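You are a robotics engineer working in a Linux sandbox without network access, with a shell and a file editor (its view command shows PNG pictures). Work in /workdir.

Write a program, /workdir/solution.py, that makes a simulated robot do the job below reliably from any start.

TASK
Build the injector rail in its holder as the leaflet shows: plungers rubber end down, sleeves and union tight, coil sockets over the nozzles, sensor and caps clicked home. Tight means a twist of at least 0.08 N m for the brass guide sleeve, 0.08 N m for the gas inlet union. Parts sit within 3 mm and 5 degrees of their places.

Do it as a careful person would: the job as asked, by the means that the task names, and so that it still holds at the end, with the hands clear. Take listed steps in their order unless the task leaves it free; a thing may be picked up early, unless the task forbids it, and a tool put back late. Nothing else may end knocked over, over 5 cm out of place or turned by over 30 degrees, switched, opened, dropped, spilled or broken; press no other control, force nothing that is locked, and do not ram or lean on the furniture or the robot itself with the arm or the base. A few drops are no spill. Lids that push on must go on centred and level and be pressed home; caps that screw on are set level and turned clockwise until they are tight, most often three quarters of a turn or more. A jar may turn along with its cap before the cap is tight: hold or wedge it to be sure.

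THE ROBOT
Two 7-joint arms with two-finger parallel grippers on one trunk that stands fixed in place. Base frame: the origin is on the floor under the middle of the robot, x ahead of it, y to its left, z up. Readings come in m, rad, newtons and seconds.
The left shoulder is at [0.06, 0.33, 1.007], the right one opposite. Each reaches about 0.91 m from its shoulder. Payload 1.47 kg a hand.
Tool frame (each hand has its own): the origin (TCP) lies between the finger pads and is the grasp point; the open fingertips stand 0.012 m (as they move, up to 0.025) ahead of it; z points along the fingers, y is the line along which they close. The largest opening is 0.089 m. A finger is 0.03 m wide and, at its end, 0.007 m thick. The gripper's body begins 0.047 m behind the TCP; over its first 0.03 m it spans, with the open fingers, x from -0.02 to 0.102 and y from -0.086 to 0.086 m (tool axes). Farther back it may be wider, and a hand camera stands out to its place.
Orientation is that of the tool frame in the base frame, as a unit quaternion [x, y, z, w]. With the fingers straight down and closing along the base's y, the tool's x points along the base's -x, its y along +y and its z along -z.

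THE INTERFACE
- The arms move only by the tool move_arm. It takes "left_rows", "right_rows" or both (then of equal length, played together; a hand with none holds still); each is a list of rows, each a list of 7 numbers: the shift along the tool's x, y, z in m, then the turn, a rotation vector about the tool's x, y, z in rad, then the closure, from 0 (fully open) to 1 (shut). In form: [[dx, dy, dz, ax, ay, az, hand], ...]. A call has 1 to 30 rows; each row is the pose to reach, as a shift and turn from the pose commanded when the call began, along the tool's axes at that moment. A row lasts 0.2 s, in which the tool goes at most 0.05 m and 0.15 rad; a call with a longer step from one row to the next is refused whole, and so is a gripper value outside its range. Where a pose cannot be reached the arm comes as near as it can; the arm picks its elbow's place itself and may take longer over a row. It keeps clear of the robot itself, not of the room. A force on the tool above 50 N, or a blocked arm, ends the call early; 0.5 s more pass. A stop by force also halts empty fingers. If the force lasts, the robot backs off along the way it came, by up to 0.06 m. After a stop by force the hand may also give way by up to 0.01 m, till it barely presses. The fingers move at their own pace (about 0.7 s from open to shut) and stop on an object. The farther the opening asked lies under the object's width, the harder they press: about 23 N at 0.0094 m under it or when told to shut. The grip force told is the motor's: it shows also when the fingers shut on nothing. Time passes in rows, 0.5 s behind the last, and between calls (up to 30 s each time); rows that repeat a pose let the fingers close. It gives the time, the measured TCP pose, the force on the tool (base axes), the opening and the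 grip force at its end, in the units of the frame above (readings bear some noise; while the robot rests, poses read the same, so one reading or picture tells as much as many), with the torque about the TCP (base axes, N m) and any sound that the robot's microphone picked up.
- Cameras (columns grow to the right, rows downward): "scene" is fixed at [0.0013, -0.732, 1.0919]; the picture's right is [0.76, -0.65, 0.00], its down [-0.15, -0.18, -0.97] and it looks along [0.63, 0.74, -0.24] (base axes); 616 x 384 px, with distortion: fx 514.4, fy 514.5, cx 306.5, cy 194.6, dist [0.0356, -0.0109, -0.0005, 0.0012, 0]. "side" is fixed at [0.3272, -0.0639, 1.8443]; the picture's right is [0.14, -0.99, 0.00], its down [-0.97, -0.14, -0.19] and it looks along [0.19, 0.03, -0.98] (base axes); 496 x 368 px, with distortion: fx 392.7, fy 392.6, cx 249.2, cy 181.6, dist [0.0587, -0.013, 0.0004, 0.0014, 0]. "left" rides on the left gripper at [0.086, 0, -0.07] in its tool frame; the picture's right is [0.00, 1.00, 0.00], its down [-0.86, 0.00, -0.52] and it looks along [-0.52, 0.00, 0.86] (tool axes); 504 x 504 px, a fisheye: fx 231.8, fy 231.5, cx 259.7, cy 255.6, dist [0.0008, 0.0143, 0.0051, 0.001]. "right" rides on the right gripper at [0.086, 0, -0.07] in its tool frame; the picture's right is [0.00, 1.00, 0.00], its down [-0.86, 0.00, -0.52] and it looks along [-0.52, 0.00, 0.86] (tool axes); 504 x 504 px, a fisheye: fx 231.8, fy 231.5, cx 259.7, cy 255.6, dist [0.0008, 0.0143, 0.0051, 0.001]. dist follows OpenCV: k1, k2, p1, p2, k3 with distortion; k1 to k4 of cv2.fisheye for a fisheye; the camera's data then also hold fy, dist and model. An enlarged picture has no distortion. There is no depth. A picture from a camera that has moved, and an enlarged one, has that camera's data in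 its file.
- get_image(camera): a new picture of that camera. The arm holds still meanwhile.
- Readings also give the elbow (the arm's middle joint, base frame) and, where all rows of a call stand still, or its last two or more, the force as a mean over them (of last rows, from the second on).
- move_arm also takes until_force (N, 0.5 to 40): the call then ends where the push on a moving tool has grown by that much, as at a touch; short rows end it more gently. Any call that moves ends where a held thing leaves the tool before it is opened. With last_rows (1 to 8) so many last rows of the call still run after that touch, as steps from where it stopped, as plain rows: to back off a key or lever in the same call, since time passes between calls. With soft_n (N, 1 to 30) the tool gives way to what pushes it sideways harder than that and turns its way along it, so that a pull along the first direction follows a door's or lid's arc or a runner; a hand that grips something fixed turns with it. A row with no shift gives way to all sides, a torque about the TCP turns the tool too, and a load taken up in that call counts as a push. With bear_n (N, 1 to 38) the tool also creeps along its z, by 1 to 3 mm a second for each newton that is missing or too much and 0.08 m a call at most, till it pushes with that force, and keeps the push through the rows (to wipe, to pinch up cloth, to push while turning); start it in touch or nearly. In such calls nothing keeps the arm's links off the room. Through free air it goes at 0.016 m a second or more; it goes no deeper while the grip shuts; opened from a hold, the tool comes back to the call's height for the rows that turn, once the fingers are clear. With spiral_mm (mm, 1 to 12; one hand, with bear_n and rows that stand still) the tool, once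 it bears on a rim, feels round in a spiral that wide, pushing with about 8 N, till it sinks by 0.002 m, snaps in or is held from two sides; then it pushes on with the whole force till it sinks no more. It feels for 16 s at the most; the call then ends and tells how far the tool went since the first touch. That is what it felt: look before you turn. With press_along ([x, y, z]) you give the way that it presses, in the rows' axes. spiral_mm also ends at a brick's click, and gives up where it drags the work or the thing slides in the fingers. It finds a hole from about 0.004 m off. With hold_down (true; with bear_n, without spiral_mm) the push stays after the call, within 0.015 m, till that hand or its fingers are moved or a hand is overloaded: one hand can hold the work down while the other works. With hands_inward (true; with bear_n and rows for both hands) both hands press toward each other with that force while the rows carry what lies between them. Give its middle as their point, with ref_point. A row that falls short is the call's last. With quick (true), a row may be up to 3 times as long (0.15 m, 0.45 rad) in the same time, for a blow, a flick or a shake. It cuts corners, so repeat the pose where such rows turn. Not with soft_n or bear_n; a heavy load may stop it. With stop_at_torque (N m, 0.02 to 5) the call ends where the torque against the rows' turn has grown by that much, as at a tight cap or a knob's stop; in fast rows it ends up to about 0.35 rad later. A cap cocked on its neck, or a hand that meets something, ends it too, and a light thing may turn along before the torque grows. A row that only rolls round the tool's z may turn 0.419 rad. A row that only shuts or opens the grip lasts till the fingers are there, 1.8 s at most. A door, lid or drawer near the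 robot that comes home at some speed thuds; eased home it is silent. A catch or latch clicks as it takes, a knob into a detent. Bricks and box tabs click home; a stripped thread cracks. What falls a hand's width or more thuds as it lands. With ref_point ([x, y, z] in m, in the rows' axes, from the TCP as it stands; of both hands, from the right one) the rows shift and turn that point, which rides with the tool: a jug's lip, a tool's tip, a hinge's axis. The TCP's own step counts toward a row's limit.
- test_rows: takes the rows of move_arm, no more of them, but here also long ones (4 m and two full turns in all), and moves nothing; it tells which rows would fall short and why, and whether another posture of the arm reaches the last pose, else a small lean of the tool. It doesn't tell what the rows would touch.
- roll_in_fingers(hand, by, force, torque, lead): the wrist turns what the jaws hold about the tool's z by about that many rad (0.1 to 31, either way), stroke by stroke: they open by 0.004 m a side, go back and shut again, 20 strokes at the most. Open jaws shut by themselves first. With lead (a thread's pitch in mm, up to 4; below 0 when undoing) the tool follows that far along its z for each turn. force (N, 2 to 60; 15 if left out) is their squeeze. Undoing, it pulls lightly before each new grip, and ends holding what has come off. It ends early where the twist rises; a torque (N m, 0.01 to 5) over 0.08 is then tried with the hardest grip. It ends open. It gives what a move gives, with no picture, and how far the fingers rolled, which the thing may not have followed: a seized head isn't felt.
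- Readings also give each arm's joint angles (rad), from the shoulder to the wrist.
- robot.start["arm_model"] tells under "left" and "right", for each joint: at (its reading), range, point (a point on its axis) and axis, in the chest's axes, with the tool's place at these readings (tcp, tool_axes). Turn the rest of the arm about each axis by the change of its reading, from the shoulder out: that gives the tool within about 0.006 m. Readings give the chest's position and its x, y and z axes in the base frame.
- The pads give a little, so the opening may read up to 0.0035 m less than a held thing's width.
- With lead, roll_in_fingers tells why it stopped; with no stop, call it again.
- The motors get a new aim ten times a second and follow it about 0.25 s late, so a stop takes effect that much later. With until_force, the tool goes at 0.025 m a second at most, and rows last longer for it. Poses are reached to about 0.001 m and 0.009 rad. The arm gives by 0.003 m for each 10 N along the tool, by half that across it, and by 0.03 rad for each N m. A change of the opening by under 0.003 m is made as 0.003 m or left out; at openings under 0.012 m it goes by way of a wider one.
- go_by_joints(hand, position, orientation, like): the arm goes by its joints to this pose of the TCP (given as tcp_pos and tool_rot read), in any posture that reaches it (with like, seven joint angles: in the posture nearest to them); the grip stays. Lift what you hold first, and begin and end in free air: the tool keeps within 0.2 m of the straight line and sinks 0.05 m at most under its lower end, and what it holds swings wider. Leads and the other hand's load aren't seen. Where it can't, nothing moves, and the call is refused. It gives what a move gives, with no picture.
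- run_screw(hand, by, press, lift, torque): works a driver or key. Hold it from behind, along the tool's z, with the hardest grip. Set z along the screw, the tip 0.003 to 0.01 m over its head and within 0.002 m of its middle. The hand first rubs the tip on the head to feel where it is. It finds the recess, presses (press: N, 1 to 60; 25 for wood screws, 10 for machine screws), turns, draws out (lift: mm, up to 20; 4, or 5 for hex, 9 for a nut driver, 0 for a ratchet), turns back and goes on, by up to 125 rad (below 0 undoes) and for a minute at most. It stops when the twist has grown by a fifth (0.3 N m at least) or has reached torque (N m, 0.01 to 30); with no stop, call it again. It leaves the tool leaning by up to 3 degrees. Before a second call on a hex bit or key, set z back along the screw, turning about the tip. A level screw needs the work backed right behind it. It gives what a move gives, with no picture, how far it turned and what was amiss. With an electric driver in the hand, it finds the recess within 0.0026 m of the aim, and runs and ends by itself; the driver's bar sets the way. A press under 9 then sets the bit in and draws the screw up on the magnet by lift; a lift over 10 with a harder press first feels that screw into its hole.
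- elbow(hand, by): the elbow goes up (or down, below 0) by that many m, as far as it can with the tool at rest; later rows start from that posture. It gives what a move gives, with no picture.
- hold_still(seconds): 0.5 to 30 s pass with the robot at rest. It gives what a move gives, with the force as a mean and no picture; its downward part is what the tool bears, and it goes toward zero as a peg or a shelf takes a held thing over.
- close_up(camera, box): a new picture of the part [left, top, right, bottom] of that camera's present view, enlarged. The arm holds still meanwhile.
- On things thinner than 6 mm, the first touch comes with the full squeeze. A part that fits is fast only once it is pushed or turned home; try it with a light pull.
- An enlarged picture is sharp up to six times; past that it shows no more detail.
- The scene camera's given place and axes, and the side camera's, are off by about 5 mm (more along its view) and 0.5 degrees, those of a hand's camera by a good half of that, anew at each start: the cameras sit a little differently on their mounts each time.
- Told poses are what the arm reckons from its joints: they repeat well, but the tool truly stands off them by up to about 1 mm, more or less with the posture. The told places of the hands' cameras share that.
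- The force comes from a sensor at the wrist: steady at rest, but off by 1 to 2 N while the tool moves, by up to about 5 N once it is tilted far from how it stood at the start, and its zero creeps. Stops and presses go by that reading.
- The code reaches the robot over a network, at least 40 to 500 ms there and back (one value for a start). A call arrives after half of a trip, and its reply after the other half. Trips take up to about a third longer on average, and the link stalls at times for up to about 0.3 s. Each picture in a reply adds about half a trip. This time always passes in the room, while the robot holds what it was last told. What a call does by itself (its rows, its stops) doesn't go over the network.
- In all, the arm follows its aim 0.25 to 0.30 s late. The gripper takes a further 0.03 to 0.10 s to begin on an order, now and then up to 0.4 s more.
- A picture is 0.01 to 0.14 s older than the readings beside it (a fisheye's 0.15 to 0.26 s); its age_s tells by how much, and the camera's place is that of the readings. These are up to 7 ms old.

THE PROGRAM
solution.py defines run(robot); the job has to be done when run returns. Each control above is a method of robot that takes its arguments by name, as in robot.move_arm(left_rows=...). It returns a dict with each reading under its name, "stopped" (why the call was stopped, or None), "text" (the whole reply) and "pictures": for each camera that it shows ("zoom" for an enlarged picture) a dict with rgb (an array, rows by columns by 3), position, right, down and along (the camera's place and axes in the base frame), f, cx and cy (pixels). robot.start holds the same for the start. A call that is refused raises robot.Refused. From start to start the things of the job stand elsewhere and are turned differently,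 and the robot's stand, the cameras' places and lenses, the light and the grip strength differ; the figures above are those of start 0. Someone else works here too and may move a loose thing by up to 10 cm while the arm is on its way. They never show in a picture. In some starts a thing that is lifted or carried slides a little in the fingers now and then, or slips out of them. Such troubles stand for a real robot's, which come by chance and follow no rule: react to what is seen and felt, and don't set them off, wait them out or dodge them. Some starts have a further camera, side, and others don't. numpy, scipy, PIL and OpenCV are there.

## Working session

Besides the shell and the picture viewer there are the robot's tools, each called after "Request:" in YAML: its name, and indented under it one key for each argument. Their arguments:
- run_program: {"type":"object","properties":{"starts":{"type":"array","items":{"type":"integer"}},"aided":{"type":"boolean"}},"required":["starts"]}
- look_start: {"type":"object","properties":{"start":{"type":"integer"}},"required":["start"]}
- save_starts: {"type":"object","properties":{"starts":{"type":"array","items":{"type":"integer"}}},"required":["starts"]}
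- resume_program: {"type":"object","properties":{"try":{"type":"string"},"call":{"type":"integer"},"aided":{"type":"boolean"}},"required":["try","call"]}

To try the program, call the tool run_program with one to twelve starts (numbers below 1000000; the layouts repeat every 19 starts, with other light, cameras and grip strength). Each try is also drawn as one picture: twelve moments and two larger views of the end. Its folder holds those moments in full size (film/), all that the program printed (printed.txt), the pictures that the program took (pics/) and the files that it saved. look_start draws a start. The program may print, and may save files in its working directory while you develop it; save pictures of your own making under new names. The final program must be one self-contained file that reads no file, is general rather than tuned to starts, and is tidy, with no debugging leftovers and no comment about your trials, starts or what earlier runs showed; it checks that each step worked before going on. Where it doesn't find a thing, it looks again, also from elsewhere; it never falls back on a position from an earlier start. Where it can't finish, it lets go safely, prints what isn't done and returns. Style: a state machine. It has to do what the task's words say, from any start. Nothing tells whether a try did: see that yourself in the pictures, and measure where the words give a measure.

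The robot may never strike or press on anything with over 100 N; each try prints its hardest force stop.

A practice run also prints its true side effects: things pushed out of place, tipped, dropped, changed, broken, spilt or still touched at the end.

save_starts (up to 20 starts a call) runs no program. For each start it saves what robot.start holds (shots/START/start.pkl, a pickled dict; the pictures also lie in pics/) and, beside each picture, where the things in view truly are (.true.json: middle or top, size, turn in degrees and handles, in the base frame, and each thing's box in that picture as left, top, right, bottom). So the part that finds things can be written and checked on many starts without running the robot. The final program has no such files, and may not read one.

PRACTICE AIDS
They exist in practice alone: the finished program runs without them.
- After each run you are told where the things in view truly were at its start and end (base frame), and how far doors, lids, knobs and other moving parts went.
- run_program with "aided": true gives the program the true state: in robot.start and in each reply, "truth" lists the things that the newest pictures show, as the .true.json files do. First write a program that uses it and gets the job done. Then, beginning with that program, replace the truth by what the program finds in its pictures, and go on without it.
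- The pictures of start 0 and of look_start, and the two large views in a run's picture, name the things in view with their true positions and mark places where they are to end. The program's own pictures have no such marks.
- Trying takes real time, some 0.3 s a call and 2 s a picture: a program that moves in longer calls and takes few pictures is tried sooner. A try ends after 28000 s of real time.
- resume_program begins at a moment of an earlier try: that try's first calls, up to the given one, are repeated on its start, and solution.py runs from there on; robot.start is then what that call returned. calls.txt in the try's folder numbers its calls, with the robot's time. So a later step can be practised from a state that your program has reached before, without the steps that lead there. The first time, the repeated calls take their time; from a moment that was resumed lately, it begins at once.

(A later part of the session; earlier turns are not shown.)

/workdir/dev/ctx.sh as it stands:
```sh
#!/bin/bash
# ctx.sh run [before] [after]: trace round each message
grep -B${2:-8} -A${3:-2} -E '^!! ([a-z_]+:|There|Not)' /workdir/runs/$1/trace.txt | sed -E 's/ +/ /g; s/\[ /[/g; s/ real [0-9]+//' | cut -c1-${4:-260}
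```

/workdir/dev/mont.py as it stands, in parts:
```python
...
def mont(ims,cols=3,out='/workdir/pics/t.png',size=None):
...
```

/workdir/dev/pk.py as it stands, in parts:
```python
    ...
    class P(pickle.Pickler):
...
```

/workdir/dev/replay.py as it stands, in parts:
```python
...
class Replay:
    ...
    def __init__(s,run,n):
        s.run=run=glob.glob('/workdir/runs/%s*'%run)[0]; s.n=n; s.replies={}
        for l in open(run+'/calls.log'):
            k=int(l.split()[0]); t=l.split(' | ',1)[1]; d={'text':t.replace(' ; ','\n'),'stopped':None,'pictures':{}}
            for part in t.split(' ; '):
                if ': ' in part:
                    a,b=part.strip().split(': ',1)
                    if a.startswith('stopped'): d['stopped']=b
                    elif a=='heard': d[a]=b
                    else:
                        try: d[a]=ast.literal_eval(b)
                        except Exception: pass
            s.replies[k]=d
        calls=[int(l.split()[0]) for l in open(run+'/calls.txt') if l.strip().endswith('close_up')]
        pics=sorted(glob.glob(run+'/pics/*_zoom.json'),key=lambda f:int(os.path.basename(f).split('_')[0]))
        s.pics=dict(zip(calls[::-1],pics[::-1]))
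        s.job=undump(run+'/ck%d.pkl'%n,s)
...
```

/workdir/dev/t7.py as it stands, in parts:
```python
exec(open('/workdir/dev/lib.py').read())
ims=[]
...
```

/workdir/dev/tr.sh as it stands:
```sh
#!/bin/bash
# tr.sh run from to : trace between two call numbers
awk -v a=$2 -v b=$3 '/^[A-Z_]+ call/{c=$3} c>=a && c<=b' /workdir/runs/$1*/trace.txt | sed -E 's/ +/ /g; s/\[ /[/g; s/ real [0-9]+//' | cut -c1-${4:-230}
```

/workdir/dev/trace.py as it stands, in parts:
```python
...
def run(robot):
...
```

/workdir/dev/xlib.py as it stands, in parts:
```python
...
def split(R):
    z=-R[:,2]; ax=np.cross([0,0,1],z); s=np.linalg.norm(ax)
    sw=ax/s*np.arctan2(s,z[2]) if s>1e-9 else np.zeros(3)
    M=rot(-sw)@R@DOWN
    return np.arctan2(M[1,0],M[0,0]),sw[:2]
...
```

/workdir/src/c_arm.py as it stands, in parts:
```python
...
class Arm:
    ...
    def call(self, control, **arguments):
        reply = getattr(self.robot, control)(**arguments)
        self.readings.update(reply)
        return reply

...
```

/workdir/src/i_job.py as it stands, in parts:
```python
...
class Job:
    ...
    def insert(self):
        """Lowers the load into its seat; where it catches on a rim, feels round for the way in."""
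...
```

Request:
run_program:
  starts: [1,4,5,6,7,8,10,11,12,16]

```text
start 1: the program ran to its end; ended at 1637 s after 628 calls; force stops 0; side effects: none; picture: runs/024_start1/film.png
truly, at the start (base frame, m): injector rail middle [0.483, 0.054, 0.755], turned -136.0 degrees; injector plunger middle [0.679, 0.3, 0.768], turned -93.0 degrees; injector coil middle [0.79, 0.309, 0.755], turned -52.0 degrees; injector plunger middle [0.678, 0.264, 0.768], turned -93.0 degrees; injector coil middle [0.73, 0.082, 0.755], turned 126.0 degrees; injector plunger middle [0.676, 0.228, 0.768], turned -93.0 degrees; injector coil middle [0.476, -0.284, 0.755], turned 75.0 degrees; injector plunger middle [0.62, 0.141, 0.758], turned 66.0 degrees; injector coil middle [0.425, -0.17, 0.755], turned -55.0 degrees; brass guide sleeve middle [0.655, -0.46, 0.75], turned 140.0 degrees; coil retaining cap middle [0.764, 0.219, 0.746], turned -11.0 degrees; brass guide sleeve middle [0.69, -0.196, 0.75], turned -50.0 degrees; coil retaining cap middle [0.524, -0.087, 0.746], turned 85.0 degrees; brass guide sleeve middle [0.672, -0.338, 0.75], turned 4.0 degrees; coil retaining cap middle [0.869, -0.32, 0.746], turned -122.0 degrees; brass guide sleeve middle [0.723, -0.071, 0.75], turned -28.0 degrees
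truly, at the end (base frame, m): injector rail middle [0.626, -0.05, 0.763], turned -90.0 degrees; injector plunger middle [0.635, -0.071, 0.78], turned -87.0 degrees; injector coil middle [0.629, -0.071, 0.802], turned -90.0 degrees; injector plunger middle [0.635, -0.029, 0.78], turned -84.0 degrees; injector coil middle [0.629, 0.013, 0.802], turned -89.0 degrees; injector plunger middle [0.635, 0.013, 0.78], turned -87.0 degrees; injector coil middle [0.629, -0.029, 0.802], turned -90.0 degrees; injector plunger middle [0.635, -0.113, 0.78], turned 133.0 degrees; injector coil middle [0.629, -0.112, 0.802], turned -90.0 degrees; brass guide sleeve middle [0.635, -0.113, 0.799], turned -36.0 degrees; coil retaining cap middle [0.635, 0.013, 0.824], turned -12.0 degrees; brass guide sleeve middle [0.635, -0.029, 0.799], turned 135.0 degrees; coil retaining cap middle [0.635, -0.113, 0.824], turned 90.0 degrees; brass guide sleeve middle [0.635, 0.013, 0.799], turned -165.0 degrees; coil retaining cap middle [0.635, -0.071, 0.824], turned 178.0 degrees; brass guide sleeve middle [0.635, -0.071, 0.799], turned 150.0 degrees
grasp: a plunger slipped out of the fingers
put_down: row 1 steps farther than a row can; nothing moved
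The injector rail is built.
real 879 s, cpu 93 s

start 4: the program ran to its end; ended at 1437 s after 591 calls; force stops 0; side effects: none; picture: runs/024_start4/film.png
truly, at the start (base frame, m): injector rail middle [0.478, -0.075, 0.755], turned -46.0 degrees; injector plunger middle [0.597, 0.237, 0.768], turned -71.0 degrees; injector coil middle [0.726, 0.317, 0.755], turned -56.0 degrees; injector plunger middle [0.609, 0.203, 0.768], turned -71.0 degrees; injector coil middle [0.631, 0.014, 0.755], turned 73.0 degrees; injector plunger middle [0.621, 0.169, 0.768], turned -71.0 degrees; injector coil middle [0.767, -0.346, 0.755], turned 152.0 degrees; injector plunger middle [0.704, 0.09, 0.766], turned 13.0 degrees; injector coil middle [0.604, -0.375, 0.755], turned -88.0 degrees; brass guide sleeve middle [0.686, -0.28, 0.75], turned -145.0 degrees; coil retaining cap middle [0.669, 0.363, 0.746], turned -73.0 degrees; brass guide sleeve middle [0.766, -0.414, 0.75], turned 1.0 degrees; coil retaining cap middle [0.552, 0.081, 0.746], turned -1.0 degrees; brass guide sleeve middle [0.534, -0.24, 0.75], turned -106.0 degrees; coil retaining cap middle [0.766, -0.051, 0.746], turned 153.0 degrees; brass guide sleeve middle [0.544, -0.324, 0.75], turned -84.0 degrees
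truly, at the end (base frame, m): injector rail middle [0.676, -0.05, 0.763], turned -90.0 degrees; injector plunger middle [0.685, -0.029, 0.78], turned -62.0 degrees; injector coil middle [0.679, 0.013, 0.802], turned -90.0 degrees; injector plunger middle [0.686, -0.071, 0.78], turned -67.0 degrees; injector coil middle [0.679, -0.113, 0.802], turned -90.0 degrees; injector plunger middle [0.685, -0.113, 0.78], turned -73.0 degrees; injector coil middle [0.679, -0.071, 0.802], turned -90.0 degrees; injector plunger middle [0.685, 0.013, 0.78], turned 9.0 degrees; injector coil middle [0.679, -0.029, 0.802], turned -90.0 degrees; brass guide sleeve middle [0.685, -0.113, 0.799], turned 60.0 degrees; coil retaining cap middle [0.685, 0.013, 0.824], turned -71.0 degrees; brass guide sleeve middle [0.685, 0.013, 0.799], turned 119.0 degrees; coil retaining cap middle [0.685, -0.113, 0.824], turned -2.0 degrees; brass guide sleeve middle [0.685, -0.071, 0.799], turned 107.0 degrees; coil retaining cap middle [0.685, -0.029, 0.824], turned 92.0 degrees; brass guide sleeve middle [0.685, -0.029, 0.799], turned 91.0 degrees
approach: a coil is not where it was
The injector rail is built.
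real 828 s, cpu 80 s

start 5: the program ran to its end; ended at 300 s after 146 calls; force stops 0; side effects: ir plunger0 is still touched; picture: runs/024_start5/film.png
truly, at the start (base frame, m): injector rail middle [0.478, 0.039, 0.755], turned -150.0 degrees; injector plunger middle [0.834, 0.419, 0.758], turned 150.0 degrees; injector coil middle [0.529, 0.322, 0.755], turned -126.0 degrees; injector plunger middle [0.719, 0.346, 0.768], turned -76.0 degrees; injector coil middle [0.526, 0.255, 0.755], turned -51.0 degrees; injector plunger middle [0.728, 0.311, 0.768], turned -76.0 degrees; injector coil middle [0.492, -0.35, 0.755], turned -96.0 degrees; injector plunger middle [0.737, 0.276, 0.768], turned -76.0 degrees; injector coil middle [0.617, -0.331, 0.755], turned -128.0 degrees; brass guide sleeve middle [0.516, -0.131, 0.75], turned 45.0 degrees; coil retaining cap middle [0.626, 0.371, 0.746], turned 77.0 degrees; brass guide sleeve middle [0.726, 0.07, 0.75], turned -52.0 degrees; coil retaining cap middle [0.568, 0.151, 0.746], turned -17.0 degrees; brass guide sleeve middle [0.68, -0.204, 0.75], turned 94.0 degrees; coil retaining cap middle [0.789, -0.191, 0.746], turned -113.0 degrees; brass guide sleeve middle [0.411, -0.128, 0.75], turned 91.0 degrees
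truly, at the end (base frame, m): injector rail middle [0.625, 0.099, 0.763], turned -90.0 degrees; injector plunger middle [0.297, 0.519, 1.045], turned 169.0 degrees; injector coil middle [0.529, 0.322, 0.755], turned -126.0 degrees; injector plunger middle [0.635, 0.078, 0.78], turned -70.0 degrees; injector coil middle [0.526, 0.255, 0.755], turned -51.0 degrees; injector plunger middle [0.635, 0.121, 0.78], turned -73.0 degrees; injector coil middle [0.492, -0.35, 0.755], turned -96.0 degrees; injector plunger middle [0.635, 0.162, 0.78], turned -81.0 degrees; injector coil middle [0.617, -0.331, 0.755], turned -128.0 degrees; brass guide sleeve middle [0.516, -0.131, 0.75], turned 45.0 degrees; coil retaining cap middle [0.626, 0.371, 0.746], turned 77.0 degrees; brass guide sleeve middle [0.726, 0.07, 0.75], turned -52.0 degrees; coil retaining cap middle [0.568, 0.151, 0.746], turned -17.0 degrees; brass guide sleeve middle [0.68, -0.204, 0.75], turned 94.0 degrees; coil retaining cap middle [0.789, -0.191, 0.746], turned -113.0 degrees; brass guide sleeve middle [0.411, -0.128, 0.75], turned 91.0 degrees
put_down: the left hand did not get to its goal: out of reach
Not done: plunger D, sleeve A, sleeve B, sleeve C, sleeve D, sensor, union, coil A, coil B, coil C, coil D, cap A, cap B, cap C, cap D
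real 290 s, cpu 43 s

start 6: the program ran to its end; ended at 1370 s after 573 calls; force stops 0; side effects: none; picture: runs/024_start6/film.png
truly, at the start (base frame, m): injector rail middle [0.482, 0.237, 0.755], turned 84.0 degrees; injector plunger middle [0.626, 0.427, 0.758], turned 77.0 degrees; injector coil middle [0.523, 0.408, 0.755], turned 168.0 degrees; injector plunger middle [0.662, 0.303, 0.768], turned -87.0 degrees; injector coil middle [0.661, 0.019, 0.755], turned -109.0 degrees; injector plunger middle [0.664, 0.267, 0.768], turned -87.0 degrees; injector coil middle [0.633, -0.087, 0.755], turned 148.0 degrees; injector plunger middle [0.589, 0.175, 0.766], turned -51.0 degrees; injector coil middle [0.401, -0.025, 0.755], turned 141.0 degrees; brass guide sleeve middle [0.527, -0.297, 0.75], turned 150.0 degrees; coil retaining cap middle [0.461, 0.437, 0.746], turned 157.0 degrees; brass guide sleeve middle [0.617, -0.25, 0.75], turned 144.0 degrees; coil retaining cap middle [0.402, 0.25, 0.746], turned 46.0 degrees; brass guide sleeve middle [0.472, 0.039, 0.75], turned 170.0 degrees; coil retaining cap middle [0.575, -0.125, 0.746], turned -58.0 degrees; brass guide sleeve middle [0.385, 0.095, 0.75], turned 62.0 degrees
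truly, at the end (base frame, m): injector rail middle [0.576, 0.1, 0.763], turned -90.0 degrees; injector plunger middle [0.585, 0.036, 0.78], turned 74.0 degrees; injector coil middle [0.579, 0.079, 0.802], turned -90.0 degrees; injector plunger middle [0.585, 0.078, 0.78], turned -90.0 degrees; injector coil middle [0.579, 0.121, 0.802], turned -90.0 degrees; injector plunger middle [0.585, 0.12, 0.78], turned -88.0 degrees; injector coil middle [0.579, 0.037, 0.802], turned -91.0 degrees; injector plunger middle [0.585, 0.162, 0.78], turned -51.0 degrees; injector coil middle [0.579, 0.162, 0.802], turned -90.0 degrees; brass guide sleeve middle [0.585, 0.121, 0.799], turned -30.0 degrees; coil retaining cap middle [0.585, 0.079, 0.824], turned 163.0 degrees; brass guide sleeve middle [0.585, 0.163, 0.799], turned -30.0 degrees; coil retaining cap middle [0.585, 0.163, 0.824], turned 46.0 degrees; brass guide sleeve middle [0.585, 0.037, 0.799], turned -46.0 degrees; coil retaining cap middle [0.585, 0.121, 0.824], turned -58.0 degrees; brass guide sleeve middle [0.585, 0.079, 0.799], turned -60.0 degrees
grasp: a sleeve slipped out of the fingers
approach: a sleeve is not where it was
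approach: a coil is not where it was
grasp: a coil slipped out of the fingers
The injector rail is built.
real 780 s, cpu 85 s

start 7: the program ran to its end; ended at 1321 s after 537 calls; force stops 0; side effects: none; picture: runs/024_start7/film.png
truly, at the start (base frame, m): injector rail middle [0.519, 0.033, 0.755], turned 69.0 degrees; injector plunger middle [0.765, 0.424, 0.758], turned 121.0 degrees; injector coil middle [0.533, 0.291, 0.755], turned 139.0 degrees; injector plunger middle [0.724, 0.278, 0.768], turned -86.0 degrees; injector coil middle [0.611, 0.229, 0.755], turned -98.0 degrees; injector plunger middle [0.726, 0.242, 0.768], turned -86.0 degrees; injector coil middle [0.671, -0.318, 0.755], turned 157.0 degrees; injector plunger middle [0.734, 0.056, 0.758], turned -45.0 degrees; injector coil middle [0.703, -0.009, 0.755], turned -84.0 degrees; brass guide sleeve middle [0.724, -0.131, 0.75], turned -129.0 degrees; coil retaining cap middle [0.663, 0.445, 0.746], turned -168.0 degrees; brass guide sleeve middle [0.503, -0.149, 0.75], turned -1.0 degrees; coil retaining cap middle [0.497, 0.231, 0.746], turned -77.0 degrees; brass guide sleeve middle [0.693, -0.397, 0.75], turned -24.0 degrees; coil retaining cap middle [0.499, -0.235, 0.746], turned 124.0 degrees; brass guide sleeve middle [0.521, -0.311, 0.75], turned 176.0 degrees
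truly, at the end (base frame, m): injector rail middle [0.626, 0.0, 0.763], turned -90.0 degrees; injector plunger middle [0.635, -0.021, 0.78], turned 123.0 degrees; injector coil middle [0.629, -0.022, 0.802], turned -89.0 degrees; injector plunger middle [0.635, 0.021, 0.78], turned -89.0 degrees; injector coil middle [0.629, 0.062, 0.802], turned -91.0 degrees; injector plunger middle [0.636, 0.063, 0.78], turned -86.0 degrees; injector coil middle [0.629, -0.064, 0.802], turned -90.0 degrees; injector plunger middle [0.635, -0.064, 0.78], turned -11.0 degrees; injector coil middle [0.629, 0.021, 0.802], turned -90.0 degrees; brass guide sleeve middle [0.635, -0.063, 0.799], turned 75.0 degrees; coil retaining cap middle [0.635, 0.021, 0.824], turned -168.0 degrees; brass guide sleeve middle [0.635, -0.021, 0.799], turned 150.0 degrees; coil retaining cap middle [0.635, 0.063, 0.824], turned -76.0 degrees; brass guide sleeve middle [0.635, 0.021, 0.799], turned 119.0 degrees; coil retaining cap middle [0.635, -0.063, 0.824], turned 123.0 degrees; brass guide sleeve middle [0.635, 0.063, 0.799], turned 29.0 degrees
verify: the coil A is not home
The injector rail is built.
real 759 s, cpu 80 s

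start 8: the program ran to its end; ended at 837 s after 317 calls; force stops 0; side effects: none; picture: runs/024_start8/film.png
truly, at the start (base frame, m): injector rail middle [0.549, -0.178, 0.755], turned -89.0 degrees; injector plunger middle [0.693, 0.251, 0.768], turned -107.0 degrees; injector coil middle [0.48, 0.114, 0.755], turned -48.0 degrees; injector plunger middle [0.682, 0.216, 0.768], turned -107.0 degrees; injector coil middle [0.493, 0.045, 0.755], turned 91.0 degrees; injector plunger middle [0.672, 0.182, 0.768], turned -107.0 degrees; injector coil middle [0.503, -0.418, 0.755], turned 171.0 degrees; injector plunger middle [0.49, -0.054, 0.758], turned -132.0 degrees; injector coil middle [0.745, -0.023, 0.755], turned 161.0 degrees; brass guide sleeve middle [0.723, -0.188, 0.75], turned -20.0 degrees; coil retaining cap middle [0.74, 0.093, 0.746], turned 23.0 degrees; brass guide sleeve middle [0.521, -0.341, 0.75], turned -150.0 degrees; coil retaining cap middle [0.437, 0.029, 0.746], turned 148.0 degrees; brass guide sleeve middle [0.71, -0.308, 0.75], turned -42.0 degrees; coil retaining cap middle [0.478, -0.281, 0.746], turned -166.0 degrees; brass guide sleeve middle [0.391, -0.447, 0.75], turned 178.0 degrees
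truly, at the end (base frame, m): injector rail middle [0.625, -0.101, 0.763], turned -90.0 degrees; injector plunger middle [0.635, -0.122, 0.78], turned -102.0 degrees; injector coil middle [0.48, 0.114, 0.755], turned -48.0 degrees; injector plunger middle [0.635, -0.08, 0.78], turned -100.0 degrees; injector coil middle [0.493, 0.045, 0.755], turned 91.0 degrees; injector plunger middle [0.635, -0.038, 0.78], turned -99.0 degrees; injector coil middle [0.503, -0.418, 0.755], turned 171.0 degrees; injector plunger middle [0.635, -0.164, 0.78], turned -137.0 degrees; injector coil middle [0.745, -0.023, 0.755], turned 161.0 degrees; brass guide sleeve middle [0.635, -0.122, 0.799], turned 151.0 degrees; coil retaining cap middle [0.74, 0.093, 0.746], turned 23.0 degrees; brass guide sleeve middle [0.635, -0.164, 0.799], turned 4.0 degrees; coil retaining cap middle [0.437, 0.029, 0.746], turned 148.0 degrees; brass guide sleeve middle [0.635, -0.08, 0.799], turned 105.0 degrees; coil retaining cap middle [0.478, -0.281, 0.746], turned -166.0 degrees; brass guide sleeve middle [0.635, -0.038, 0.799], turned -30.0 degrees
There is no way to bring a sensor to its seat.
Not done: sensor, union, coil A, coil B, coil C, coil D, cap A, cap B, cap C, cap D
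real 514 s, cpu 62 s

start 10: the program ran to its end; ended at 1412 s after 519 calls; force stops 0; side effects: none; picture: runs/024_start10/film.png
truly, at the start (base frame, m): injector rail middle [0.553, 0.008, 0.755], turned -89.0 degrees; injector plunger middle [0.656, 0.236, 0.746], turned 103.0 degrees; injector coil middle [0.646, 0.309, 0.755], turned 20.0 degrees; injector plunger middle [0.721, 0.178, 0.768], turned -85.0 degrees; injector coil middle [0.413, 0.02, 0.755], turned 102.0 degrees; injector plunger middle [0.724, 0.142, 0.768], turned -85.0 degrees; injector coil middle [0.475, -0.047, 0.755], turned -74.0 degrees; injector plunger middle [0.636, 0.218, 0.758], turned -48.0 degrees; injector coil middle [0.509, -0.307, 0.755], turned -29.0 degrees; brass guide sleeve middle [0.584, -0.359, 0.75], turned -66.0 degrees; coil retaining cap middle [0.725, 0.309, 0.746], turned -80.0 degrees; brass guide sleeve middle [0.527, -0.192, 0.75], turned 55.0 degrees; coil retaining cap middle [0.554, 0.184, 0.746], turned 19.0 degrees; brass guide sleeve middle [0.822, -0.327, 0.75], turned 174.0 degrees; coil retaining cap middle [0.721, -0.304, 0.746], turned -32.0 degrees; brass guide sleeve middle [0.406, -0.152, 0.75], turned 101.0 degrees
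truly, at the end (base frame, m): injector rail middle [0.626, 0.0, 0.763], turned -90.0 degrees; injector plunger middle [0.635, -0.063, 0.78], turned 91.0 degrees; injector coil middle [0.629, -0.021, 0.802], turned -90.0 degrees; injector plunger middle [0.635, 0.021, 0.78], turned -76.0 degrees; injector coil middle [0.629, 0.021, 0.802], turned -88.0 degrees; injector plunger middle [0.635, 0.063, 0.78], turned -82.0 degrees; injector coil middle [0.629, -0.063, 0.802], turned -91.0 degrees; injector plunger middle [0.635, -0.021, 0.78], turned -46.0 degrees; injector coil middle [0.629, 0.063, 0.802], turned -90.0 degrees; brass guide sleeve middle [0.635, -0.021, 0.799], turned 161.0 degrees; coil retaining cap middle [0.635, 0.021, 0.824], turned -79.0 degrees; brass guide sleeve middle [0.635, 0.063, 0.799], turned -150.0 degrees; coil retaining cap middle [0.635, 0.063, 0.824], turned 22.0 degrees; brass guide sleeve middle [0.635, 0.021, 0.799], turned -30.0 degrees; coil retaining cap middle [0.635, -0.021, 0.824], turned -29.0 degrees; brass guide sleeve middle [0.635, -0.063, 0.799], turned -41.0 degrees
The injector rail is built.
real 801 s, cpu 81 s

start 11: the program ran to its end; ended at 370 s after 158 calls; force stops 0; side effects: none; picture: runs/024_start11/film.png
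truly, at the start (base frame, m): injector rail middle [0.531, 0.066, 0.755], turned 39.0 degrees; injector plunger middle [0.708, 0.524, 0.758], turned 133.0 degrees; injector coil middle [0.607, 0.406, 0.755], turned 73.0 degrees; injector plunger middle [0.735, 0.38, 0.768], turned -90.0 degrees; injector coil middle [0.594, 0.316, 0.755], turned -111.0 degrees; injector plunger middle [0.675, 0.346, 0.758], turned -139.0 degrees; injector coil middle [0.675, -0.104, 0.755], turned 42.0 degrees; injector plunger middle [0.494, 0.243, 0.758], turned 140.0 degrees; injector coil middle [0.768, -0.236, 0.755], turned -171.0 degrees; brass guide sleeve middle [0.652, -0.289, 0.75], turned 127.0 degrees; coil retaining cap middle [0.823, 0.475, 0.746], turned 130.0 degrees; brass guide sleeve middle [0.585, -0.185, 0.75], turned -145.0 degrees; coil retaining cap middle [0.622, 0.218, 0.746], turned 165.0 degrees; brass guide sleeve middle [0.449, -0.287, 0.75], turned -61.0 degrees; coil retaining cap middle [0.714, -0.229, 0.746], turned 116.0 degrees; brass guide sleeve middle [0.784, -0.075, 0.75], turned -128.0 degrees
truly, at the end (base frame, m): injector rail middle [0.497, 0.107, 0.767], turned 37.0 degrees; injector plunger middle [0.708, 0.524, 0.758], turned 133.0 degrees; injector coil middle [0.607, 0.406, 0.755], turned 73.0 degrees; injector plunger middle [0.735, 0.38, 0.768], turned -90.0 degrees; injector coil middle [0.594, 0.316, 0.755], turned -111.0 degrees; injector plunger middle [0.675, 0.346, 0.758], turned -139.0 degrees; injector coil middle [0.675, -0.104, 0.755], turned 42.0 degrees; injector plunger middle [0.494, 0.243, 0.758], turned 140.0 degrees; injector coil middle [0.768, -0.236, 0.755], turned -171.0 degrees; brass guide sleeve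 middle [0.652, -0.289, 0.75], turned 127.0 degrees; coil retaining cap middle [0.823, 0.475, 0.746], turned 130.0 degrees; brass guide sleeve middle [0.585, -0.185, 0.75], turned -145.0 degrees; coil retaining cap middle [0.622, 0.218, 0.746], turned 165.0 degrees; brass guide sleeve middle [0.449, -0.287, 0.75], turned -61.0 degrees; coil retaining cap middle [0.714, -0.229, 0.746], turned 116.0 degrees; brass guide sleeve middle [0.784, -0.075, 0.75], turned -128.0 degrees
grasp: a rail slipped out of the fingers
approach: a rail is not where it was
approach: a rail is not where it was
approach: a rail is not where it was
approach: a rail is not where it was
approach: a rail is not where it was
approach: a rail is not where it was
approach: a rail is not where it was
approach: a rail is not where it was
dev stop
real 281 s, cpu 46 s

start 12: the program ran to its end; ended at 1394 s after 541 calls; force stops 0; side effects: none; picture: runs/024_start12/film.png
truly, at the start (base frame, m): injector rail middle [0.499, -0.006, 0.755], turned -57.0 degrees; injector plunger middle [0.569, 0.334, 0.758], turned -32.0 degrees; injector coil middle [0.751, 0.328, 0.755], turned 8.0 degrees; injector plunger middle [0.685, 0.33, 0.768], turned -90.0 degrees; injector coil middle [0.55, 0.171, 0.755], turned -152.0 degrees; injector plunger middle [0.685, 0.294, 0.768], turned -90.0 degrees; injector coil middle [0.745, 0.027, 0.755], turned 104.0 degrees; injector plunger middle [0.685, 0.258, 0.768], turned -90.0 degrees; injector coil middle [0.684, -0.054, 0.755], turned -139.0 degrees; brass guide sleeve middle [0.808, -0.285, 0.75], turned -138.0 degrees; coil retaining cap middle [0.621, 0.482, 0.746], turned -17.0 degrees; brass guide sleeve middle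 [0.689, -0.127, 0.75], turned 148.0 degrees; coil retaining cap middle [0.471, 0.144, 0.746], turned -44.0 degrees; brass guide sleeve middle [0.642, -0.263, 0.75], turned 0.0 degrees; coil retaining cap middle [0.542, -0.338, 0.746], turned -122.0 degrees; brass guide sleeve middle [0.533, -0.281, 0.75], turned 135.0 degrees
truly, at the end (base frame, m): injector rail middle [0.626, 0.05, 0.763], turned -90.0 degrees; injector plunger middle [0.636, -0.013, 0.78], turned -31.0 degrees; injector coil middle [0.63, -0.013, 0.802], turned -90.0 degrees; injector plunger middle [0.636, 0.029, 0.78], turned -89.0 degrees; injector coil middle [0.63, 0.113, 0.802], turned -90.0 degrees; injector plunger middle [0.635, 0.071, 0.78], turned -98.0 degrees; injector coil middle [0.63, 0.029, 0.802], turned -90.0 degrees; injector plunger middle [0.636, 0.113, 0.78], turned -84.0 degrees; injector coil middle [0.63, 0.071, 0.802], turned -90.0 degrees; brass guide sleeve middle [0.635, 0.113, 0.799], turned 113.0 degrees; coil retaining cap middle [0.635, 0.071, 0.824], turned -28.0 degrees; brass guide sleeve middle [0.635, -0.013, 0.799], turned -30.0 degrees; coil retaining cap middle [0.635, 0.113, 0.824], turned -47.0 degrees; brass guide sleeve middle [0.635, 0.071, 0.799], turned 159.0 degrees; coil retaining cap middle [0.635, 0.029, 0.824], turned -123.0 degrees; brass guide sleeve middle [0.635, 0.029, 0.799], turned -45.0 degrees
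align: a cap slipped out of the fingers
The injector rail is built.
real 763 s, cpu 76 s

start 16: the program ran to its end; ended at 1631 s after 631 calls; force stops 0; side effects: none; picture: runs/024_start16/film.png
truly, at the start (base frame, m): injector rail middle [0.526, -0.059, 0.755], turned -138.0 degrees; injector plunger middle [0.82, 0.286, 0.746], turned -85.0 degrees; injector coil middle [0.58, 0.327, 0.755], turned -69.0 degrees; injector plunger middle [0.761, 0.209, 0.768], turned -91.0 degrees; injector coil middle [0.537, 0.129, 0.755], turned 127.0 degrees; injector plunger middle [0.76, 0.173, 0.768], turned -91.0 degrees; injector coil middle [0.76, -0.119, 0.755], turned 161.0 degrees; injector plunger middle [0.682, 0.118, 0.746], turned -170.0 degrees; injector coil middle [0.533, -0.382, 0.755], turned -54.0 degrees; brass guide sleeve middle [0.854, -0.376, 0.75], turned -175.0 degrees; coil retaining cap middle [0.661, 0.192, 0.746], turned -3.0 degrees; brass guide sleeve middle [0.791, -0.249, 0.75], turned 73.0 degrees; coil retaining cap middle [0.705, 0.15, 0.746], turned -82.0 degrees; brass guide sleeve middle [0.711, -0.283, 0.75], turned -101.0 degrees; coil retaining cap middle [0.576, -0.447, 0.746], turned 51.0 degrees; brass guide sleeve middle [0.672, -0.45, 0.75], turned -139.0 degrees
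truly, at the end (base frame, m): injector rail middle [0.676, -0.05, 0.763], turned -90.0 degrees; injector plunger middle [0.685, -0.072, 0.78], turned -120.0 degrees; injector coil middle [0.68, 0.012, 0.802], turned -90.0 degrees; injector plunger middle [0.685, 0.012, 0.78], turned -90.0 degrees; injector coil middle [0.68, -0.071, 0.802], turned -90.0 degrees; injector plunger middle [0.685, -0.113, 0.78], turned -157.0 degrees; injector coil middle [0.68, -0.029, 0.802], turned -92.0 degrees; injector plunger middle [0.686, -0.029, 0.78], turned 138.0 degrees; injector coil middle [0.68, -0.113, 0.802], turned -91.0 degrees; brass guide sleeve middle [0.685, -0.071, 0.799], turned -46.0 degrees; coil retaining cap middle [0.685, -0.029, 0.824], turned -4.0 degrees; brass guide sleeve middle [0.685, 0.013, 0.799], turned -39.0 degrees; coil retaining cap middle [0.685, 0.013, 0.824], turned -81.0 degrees; brass guide sleeve middle [0.685, -0.113, 0.799], turned 75.0 degrees; coil retaining cap middle [0.685, -0.071, 0.824], turned 48.0 degrees; brass guide sleeve middle [0.685, -0.029, 0.799], turned -13.0 degrees
put_down: a plunger slipped out of the fingers
put_down: a plunger slipped out of the fingers
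grasp: a sleeve slipped out of the fingers
The injector rail is built.
real 895 s, cpu 90 s
```

```bash
cd /workdir; dev/tr.sh 024_start5 125 150 300; echo; dev/tr.sh 024_start11 57 88 250; echo;  dev/ctx.sh 024_start1 7 3 200; ls runs/024_start11/*.jpg | head -12
```

```text
FASTEN call 126 t 251
 127 move_arm {} w18.7 [0.3 0. 0.2] 
 128 move_arm {} w18.7 [0.3 0. 0.2] 
VERIFY call 128 t 254
 work share 0.81 [0.28 -0.07 0.05] [0. 0.01 -0.01]
 measure plunger share 0.86 n 1 first 0.86 d [0.13 0.17 0.21] [-0.27 -0.04 -1.16]
PLAN call 129 t 254
APPROACH call 129 t 254 plunger [0.83 0.42 0.02] tilt 0 left jaws 3 lean 60 open 20.0 -> [0.52 -0. 0. ]
 measure plunger share 0.78 n 1 first 0.78 d [0.02 -0.2 -0.53] [-0.28 0.01 0.18]
GRASP call 131 t 260
 measure plunger share 0.93 n 1 first 0.93 d [0.26 0.11 -0.09] [0.87 0.01 -0.47]
PUT_DOWN call 135 t 266
 138 move_arm {} left hand out of reach, approached as far as the arm can: row 5 (row 5: joint 5, 7 at its end (1 is at the shoulder); short by 0.01 m and 0.122 rad) w11.9 [0.9 -0.6 0.3] 
!! put_down: the left hand did not get to its goal: out of reach
RECOVER call 138 t 280
FINISH call 140 t 284
 141 move_arm {'until_force': 4} left hand out of reach, approached as far as the arm can: row 6 (row 6: joint 5, 7 at its end (1 is at the shoulder); short by 0.006 m and 0.017 rad) w11.9 [0.7 -0.5 0.5] 
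 142 move_arm {'until_force': 4} left hand out of reach, approached as far as the arm can: row 6 (row 6: joint 5, 7 at its end (1 is at the shoulder); short by 0.006 m and 0.017 rad) w11.9 [0.7 -0.5 0.5] 
 145 move_arm {} left hand out of reach, approached as far as the arm can: row 13 (row 13: joint 6, 7 at its end (1 is at the shoulder); short by 0.001 m and 0.122 rad) w11.9 [0.3 0. 0.2] 
 146 move_arm {} left hand out of reach, approached as far as the arm can: row 13 (row 13: joint 6, 7 at its end (1 is at the shoulder); short by 0.001 m and 0.122 rad) w11.9 [0.3 0. 0.2] 
!! Not done: plunger D, sleeve A, sleeve B, sleeve C, sleeve D, sensor, union, coil A, coil B, coil C, coil D, cap A, cap B, cap C, cap D
!! s, cpu 43 s

SEARCH call 58 t 110
PLAN call 58 t 110
APPROACH call 58 t 110 rail [0.52 0.07 0.01] tilt 0 left jaws 0 lean 0 open 48.0 -> rail
 measure rail share 0.78 n 1 first 0.78 d [0.55 0.11 -0.66] [-0.01 -0.08 0.05]
GRASP call 60 t 145
 measure rail share 0.79 n 1 first 0.79 d [-0.06 -0.1 0.15] [-0.03 0.04 -0. ]
 64 move_arm {} stopped in row 5 (left hand): the held thing left the tool; the commanded pose is now the measured one w0.0 [-0.2 0.1 -0.3] 
!! grasp: a rail slipped out of the fingers
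RECOVER call 64 t 152
SEARCH call 66 t 156
 found [('rail', array([0.5 , 0.11, 0.02]), 0)]
PLAN call 73 t 174
APPROACH call 73 t 174 rail [0.5 0.11 0.02] tilt 0 left jaws 0 lean 0 open 48.0 -> rail
 measure rail share 0.35 n 1 first 0.35 d [0. 0. 0.] [0. 0. 0.]
!! approach: a rail is not where it was
RECOVER call 78 t 190
SEARCH call 80 t 195
 found [('rail', array([0.5 , 0.11, 0.02]), 0)]
PLAN call 88 t 215
APPROACH call 88 t 215 rail [0.5 0.11 0.02] tilt 0 left jaws 0 lean 0 open 48.0 -> rail
 measure rail share 0.35 n 1 first 0.35 d [0. 0. 0.] [0. 0. 0.]
!! approach: a rail is not where it was

 measure rail share 0.74 n 1 first 0.74 d [1.5 0.59 0.92] [-0.29 -0.04 0.08]
PLAN call 82 t 168
APPROACH call 82 t 168 plunger [0.62 0.14 0.02] tilt 0 left jaws 0 lean 0 open 26.0 -> plunger A
 measure plunger share 0.75 n 1 first 0.75 d [-0.82 0.19 0.07] [0.02 0.01 0.32]
GRASP call 86 t 180
 measure plunger share 0.79 n 1 first 0.79 d [-0.03 0.17 -0.01] [0.01 -0. -0.47]
 90 move_arm {} stopped in row 5 (left hand): the held thing left the tool; the commanded pose is now the measured one w0.0 [0.1 -0.1 -0.2] 
!! grasp: a plunger slipped out of the fingers
RECOVER call 90 t 187
SEARCH call 92 t 191
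 found [('plunger', array([0.64, 0.13, 0.01]), 90)]
--
APPROACH call 339 t 951 sensor [0.61 0.31 0.01] tilt 90 left jaws 0 lean 55 open 34.0 -> [0.44 0.04 0. ]
 measure sensor share 0.70 n 1 first 0.70 d [-1.01 -0.39 -0.9 ] [-0.07 -0.03 0.05]
GRASP call 341 t 957
 measure sensor share 0.76 n 1 first 0.76 d [-0.16 0.15 0.4 ] [-0.01 -0.02 0. ]
PUT_DOWN call 345 t 964
 347 move_arm {} left hand out of reach, approached as far as the arm can: row 12 (row 12: joint 7 at its end (1 is at the shoulder); short by 0.005 m and 0.105 rad) w20.0 [0.2 -0.4 -0.4] 
 348 move_arm {} left hand out of reach, approached as far as the arm can: row 12 (row 12: joint 7 at its end (1 is at the shoulder); short by 0.005 m and 0.105 rad) w20.0 [0.2 -0.4 -0.4] 
!! put_down: row 1 steps farther than a row can; nothing moved
RECOVER call 348 t 975
PUT_DOWN call 350 t 978
 measure sensor load share 0.83 n 1 first 0.83 d [-0.9 0.52 0.21] [0.02 -0.47 -0.03]
runs/024_start11/0060_approach_rail_0.jpg
runs/024_start11/0062_grasp_rail_1.jpg
runs/024_start11/0073_search_2.jpg
runs/024_start11/0073_search_3.jpg
runs/024_start11/0073_search_4.jpg
runs/024_start11/0078_approach_rail_5.jpg
runs/024_start11/0088_search_6.jpg
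runs/024_start11/0088_search_7.jpg
runs/024_start11/0088_search_8.jpg
runs/024_start11/0090_approach_rail_9.jpg
runs/024_start11/0099_search_10.jpg
runs/024_start11/0099_search_11.jpg
```

```bash
cd /workdir; dev/ctx.sh 024_start16 7 4 200; echo;  dev/ctx.sh 024_start7 9 12 220; ls runs/024_start16/*plunger*.jpg runs/024_start10/*plunger*.jpg | sed 's/runs.024_//' | tr '\n' ' '
```

```text
APPROACH call 129 t 264 plunger [0.82 0.29 0.01] tilt 90 left jaws 0 lean -25 open 26.0 -> [0.48 -0.02 0. ]
 measure plunger share 0.84 n 1 first 0.84 d [0.15 0.42 -0.89] [1.11 -0.11 2.37]
 measure block share 0.77 n 1 first 0.77 d [0.55 1.5 -0.37] [0.13 0.02 0.31]
GRASP call 132 t 274
 measure plunger share 0.63 n 1 first 0.63 d [0.31 0.07 0.41] [-0.05 0.01 -0.1 ]
PUT_DOWN call 136 t 282
 137 move_arm {} stopped in row 3 (left hand): the held thing left the tool; the commanded pose is now the measured one w0.0 [0.2 0.1 -0.4] 
!! put_down: a plunger slipped out of the fingers
RECOVER call 137 t 283
SEARCH call 139 t 287
 found [('plunger', array([0.81, 0.28, 0.01]), 90)]
PLAN call 145 t 302
--
PLAN call 157 t 326
APPROACH call 157 t 326 plunger [0.48 -0.02 0.01] tilt 90 left jaws 0 lean -35 open 26.0 -> [0.48 -0.02 0. ]
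 measure plunger share 0.70 n 1 first 0.70 d [1.23 0.05 -0.65] [-0.12 0.02 -0.17]
GRASP call 159 t 330
 measure plunger share 0.74 n 1 first 0.74 d [-0.19 -0.35 0.08] [0.09 0.01 0.13]
PUT_DOWN call 163 t 337
 164 move_arm {} stopped in row 18 (left hand): the held thing left the tool; the commanded pose is now the measured one w0.0 [0. 0.1 -0.3] 
!! put_down: a plunger slipped out of the fingers
RECOVER call 164 t 341
SEARCH call 166 t 347
 found [('plunger', array([0.48, -0.02, 0.02]), 0)]
PLAN call 173 t 364
--
 measure sleeve share 0.82 n 1 first 0.82 d [-0.31 0.04 0.75] [-0.21 0.01 -0.2 ]
PLAN call 308 t 764
APPROACH call 308 t 764 sleeve [0.48 -0.04 0.02] tilt 0 right jaws 0 lean 0 open 30.0 -> sleeve B
 measure sleeve share 0.86 n 1 first 0.86 d [-0.4 0.12 -0.1 ] [-0.02 0.05 0.05]
GRASP call 310 t 767
 measure sleeve share 0.79 n 1 first 0.79 d [0.14 -0.01 -0.01] [-0.01 0.02 0.39]
 314 move_arm {} stopped in row 5 (right hand): the held thing left the tool; the commanded pose is now the measured one w0.0 [-0.7 1.1 0.1] 
!! grasp: a sleeve slipped out of the fingers
RECOVER call 314 t 774
SEARCH call 316 t 778
 found [('sleeve', array([0.48, -0.04, 0.02]), 0)]
PLAN call 322 t 789

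 measure coil load share 0.70 n 12 first 0.70 d [0.23 -0.12 -1.07] [-0.02 -0.34 -0.02]
 395 move_arm {'bear_n': 8, 'spiral_mm': 3.5} the left tool went since the first touch: [-0.0008, 0.001, -0.0002] w27.9 [-3.1 -9.3 9. ] [-0.29 0.17 0.58] [0.47 -0.97 -0.13]
 measure coil load share 0.67 n 12 first 0.67 d [0.2 0.41 0.4 ] [0.11 0.54 0.01]
FASTEN call 396 t 1081
 397 move_arm {} w34.4 [-0.2 -0.2 0.1] 
 398 move_arm {} w34.4 [-0.2 -0.3 0.1] 
VERIFY call 398 t 1084
 work share 0.78 [-0.1 -0.46 0.28] [-0. 0. -0.03]
 measure coil share 0.68 n 2 first 0.68 d [-1.11 0.38 0.59] [-0.08 1.16 3.93]
!! verify: the coil A is not home
RECOVER call 399 t 1084
SEARCH call 401 t 1088
PLAN call 401 t 1088
APPROACH call 401 t 1088 coil [0.63 0.06 0.06] tilt 1 left jaws 0 lean 0 open 42.0 -> coil A
 measure coil share 0.69 n 1 first 0.69 d [0.15 -0.44 0.41] [0. 0.06 0.55]
 work share 0.79 [-0.22 -0.19 -0.09] [-0. 0. -0.04]
GRASP call 403 t 1090
 measure coil share 0.66 n 1 first 0.66 d [-0.8 -0.02 0.32] [0. 0.02 0.01]
INSERT call 406 t 1095
 407 move_arm {'until_force': 5} w27.9 [-4.1 -0.1 2.7] [0.03 -0.12 -2.14] [-0.03 0.38 -0.18]
 measure coil load share 0.67 n 12 first 0.66 d [0.45 0.07 -1.21] [0.12 -0.05 -0.05]
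FASTEN call 408 t 1097
start10/0085_approach_plunger_10.jpg start10/0087_grasp_plunger_11.jpg start10/0091_align_plunger_12.jpg start10/0093_align_plunger_13.jpg start10/0095_insert_plunger_14.jpg start10/0098_verify_plunger_15.jpg start10/0100_approach_plunger_16.jpg start10/0102_grasp_plunger_17.jpg start10/0106_align_plunger_18.jpg start10/0108_align_plunger_19.jpg start10/0110_insert_plunger_20.jpg start10/0113_verify_plunger_21.jpg start10/0115_approach_plunger_22.jpg start10/0117_grasp_plunger_23.jpg start10/0121_align_plunger_24.jpg start10/0123_align_plunger_25.jpg start10/0125_insert_plunger_26.jpg start10/0127_insert_plunger_27.jpg start10/0130_verify_plunger_28.jpg start10/0132_approach_plunger_29.jpg start10/0134_grasp_plunger_30.jpg start10/0138_put_down_plunger_31.jpg start10/0142_put_down_plunger_32.jpg start10/0144_approach_plunger_33.jpg start10/0146_grasp_plunger_34.jpg start10/0150_align_plunger_35.jpg start10/0152_align_plunger_36.jpg start10/0154_insert_plunger_37.jpg start10/0157_verify_plunger_38.jpg start16/0086_approach_plunger_10.jpg start16/0088_grasp_plunger_11.jpg start16/0092_align_plunger_12.jpg start16/0094_align_plunger_13.jpg start16/0096_insert_plunger_14.jpg start16/0099_verify_plunger_15.jpg start16/0101_approach_plunger_16.jpg start16/0103_grasp_plunger_17.jpg start16/0107_put_down_plunger_18.jpg start16/0111_put_down_plunger_19.jpg start16/0114_approach_plunger_20.jpg start16/0116_grasp_plunger_21.jpg start16/0120_align_plunger_22.jpg start16/0122_align_plunger_23.jpg start16/0124_insert_plunger_24.jpg start16/0126_insert_plunger_25.jpg start16/0129_verify_plunger_26.jpg start16/0132_approach_plunger_27.jpg start16/0134_grasp_plunger_29.jpg start16/0147_approach_plunger_33.jpg start16/0149_grasp_plunger_34.jpg start16/0153_put_down_plunger_35.jpg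 start16/0157_put_down_plunger_36.jpg start16/0159_approach_plunger_37.jpg start16/0161_grasp_plunger_38.jpg start16/0178_approach_plunger_42.jpg start16/0180_grasp_plunger_43.jpg start16/0184_align_plunger_44.jpg start16/0186_align_plunger_45.jpg start16/0188_insert_plunger_46.jpg start16/0190_insert_plunger_47.jpg start16/0193_verify_plunger_48.jpg start16/0197_approach_plunger_49.jpg start16/0199_grasp_plunger_51.jpg start16/0203_put_down_plunger_52.jpg start16/0207_put_down_plunger_53.jpg start16/0209_approach_plunger_54.jpg start16/0211_grasp_plunger_55.jpg start16/0215_put_down_plunger_56.jpg start16/0219_put_down_plunger_57.jpg start16/0223_approach_plunger_58.jpg start16/0225_grasp_plunger_59.jpg start16/0229_align_plunger_60.jpg start16/0231_align_plunger_61.jpg start16/0233_insert_plunger_62.jpg start16/0236_verify_plunger_63.jpg 
```

```bash
cd /workdir; cat > dev/pic.py <<'E'
# pic.py cols size run:call[:raw] ...  -> montage; raw picture of that call, or the overlay jpgs with 'o'
import sys,glob,os,cv2,numpy as np
sys.path.insert(0,'/workdir/dev'); from mont import mont
ims=[]
for a in sys.argv[3:]:
    run,calls,*o=a.split(':'); d=glob.glob('/workdir/runs/'+run)[0]
    cs=[int(l.split()[0]) for l in open(d+'/calls.txt') if l.strip().endswith('close_up')]
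    pics=sorted(glob.glob(d+'/pics/*_zoom.png'),key=lambda f:int(os.path.basename(f).split('_')[0])); P=dict(zip(cs[::-1],pics[::-1]))
    for c in calls.split(','):
        for f in (sorted(glob.glob(d+'/%04d_*.jpg'%int(c))) if o else [P[int(c)]]):
            im=cv2.imread(f)[...,::-1]
            if not o: im=(255*(im/255.)**0.7).astype(np.uint8)
            im=np.ascontiguousarray(im); cv2.putText(im,run[4:]+' '+c,(5,20),0,0.6,(255,255,0),2); ims.append(im)
mont(ims,int(sys.argv[1]),size=int(sys.argv[2]))
E
python dev/pic.py 4 400 024_start10:132,134,138,142 024_start16:101,103,132,159 024_start16:178,197,199,219
```

```text
(no output)
```

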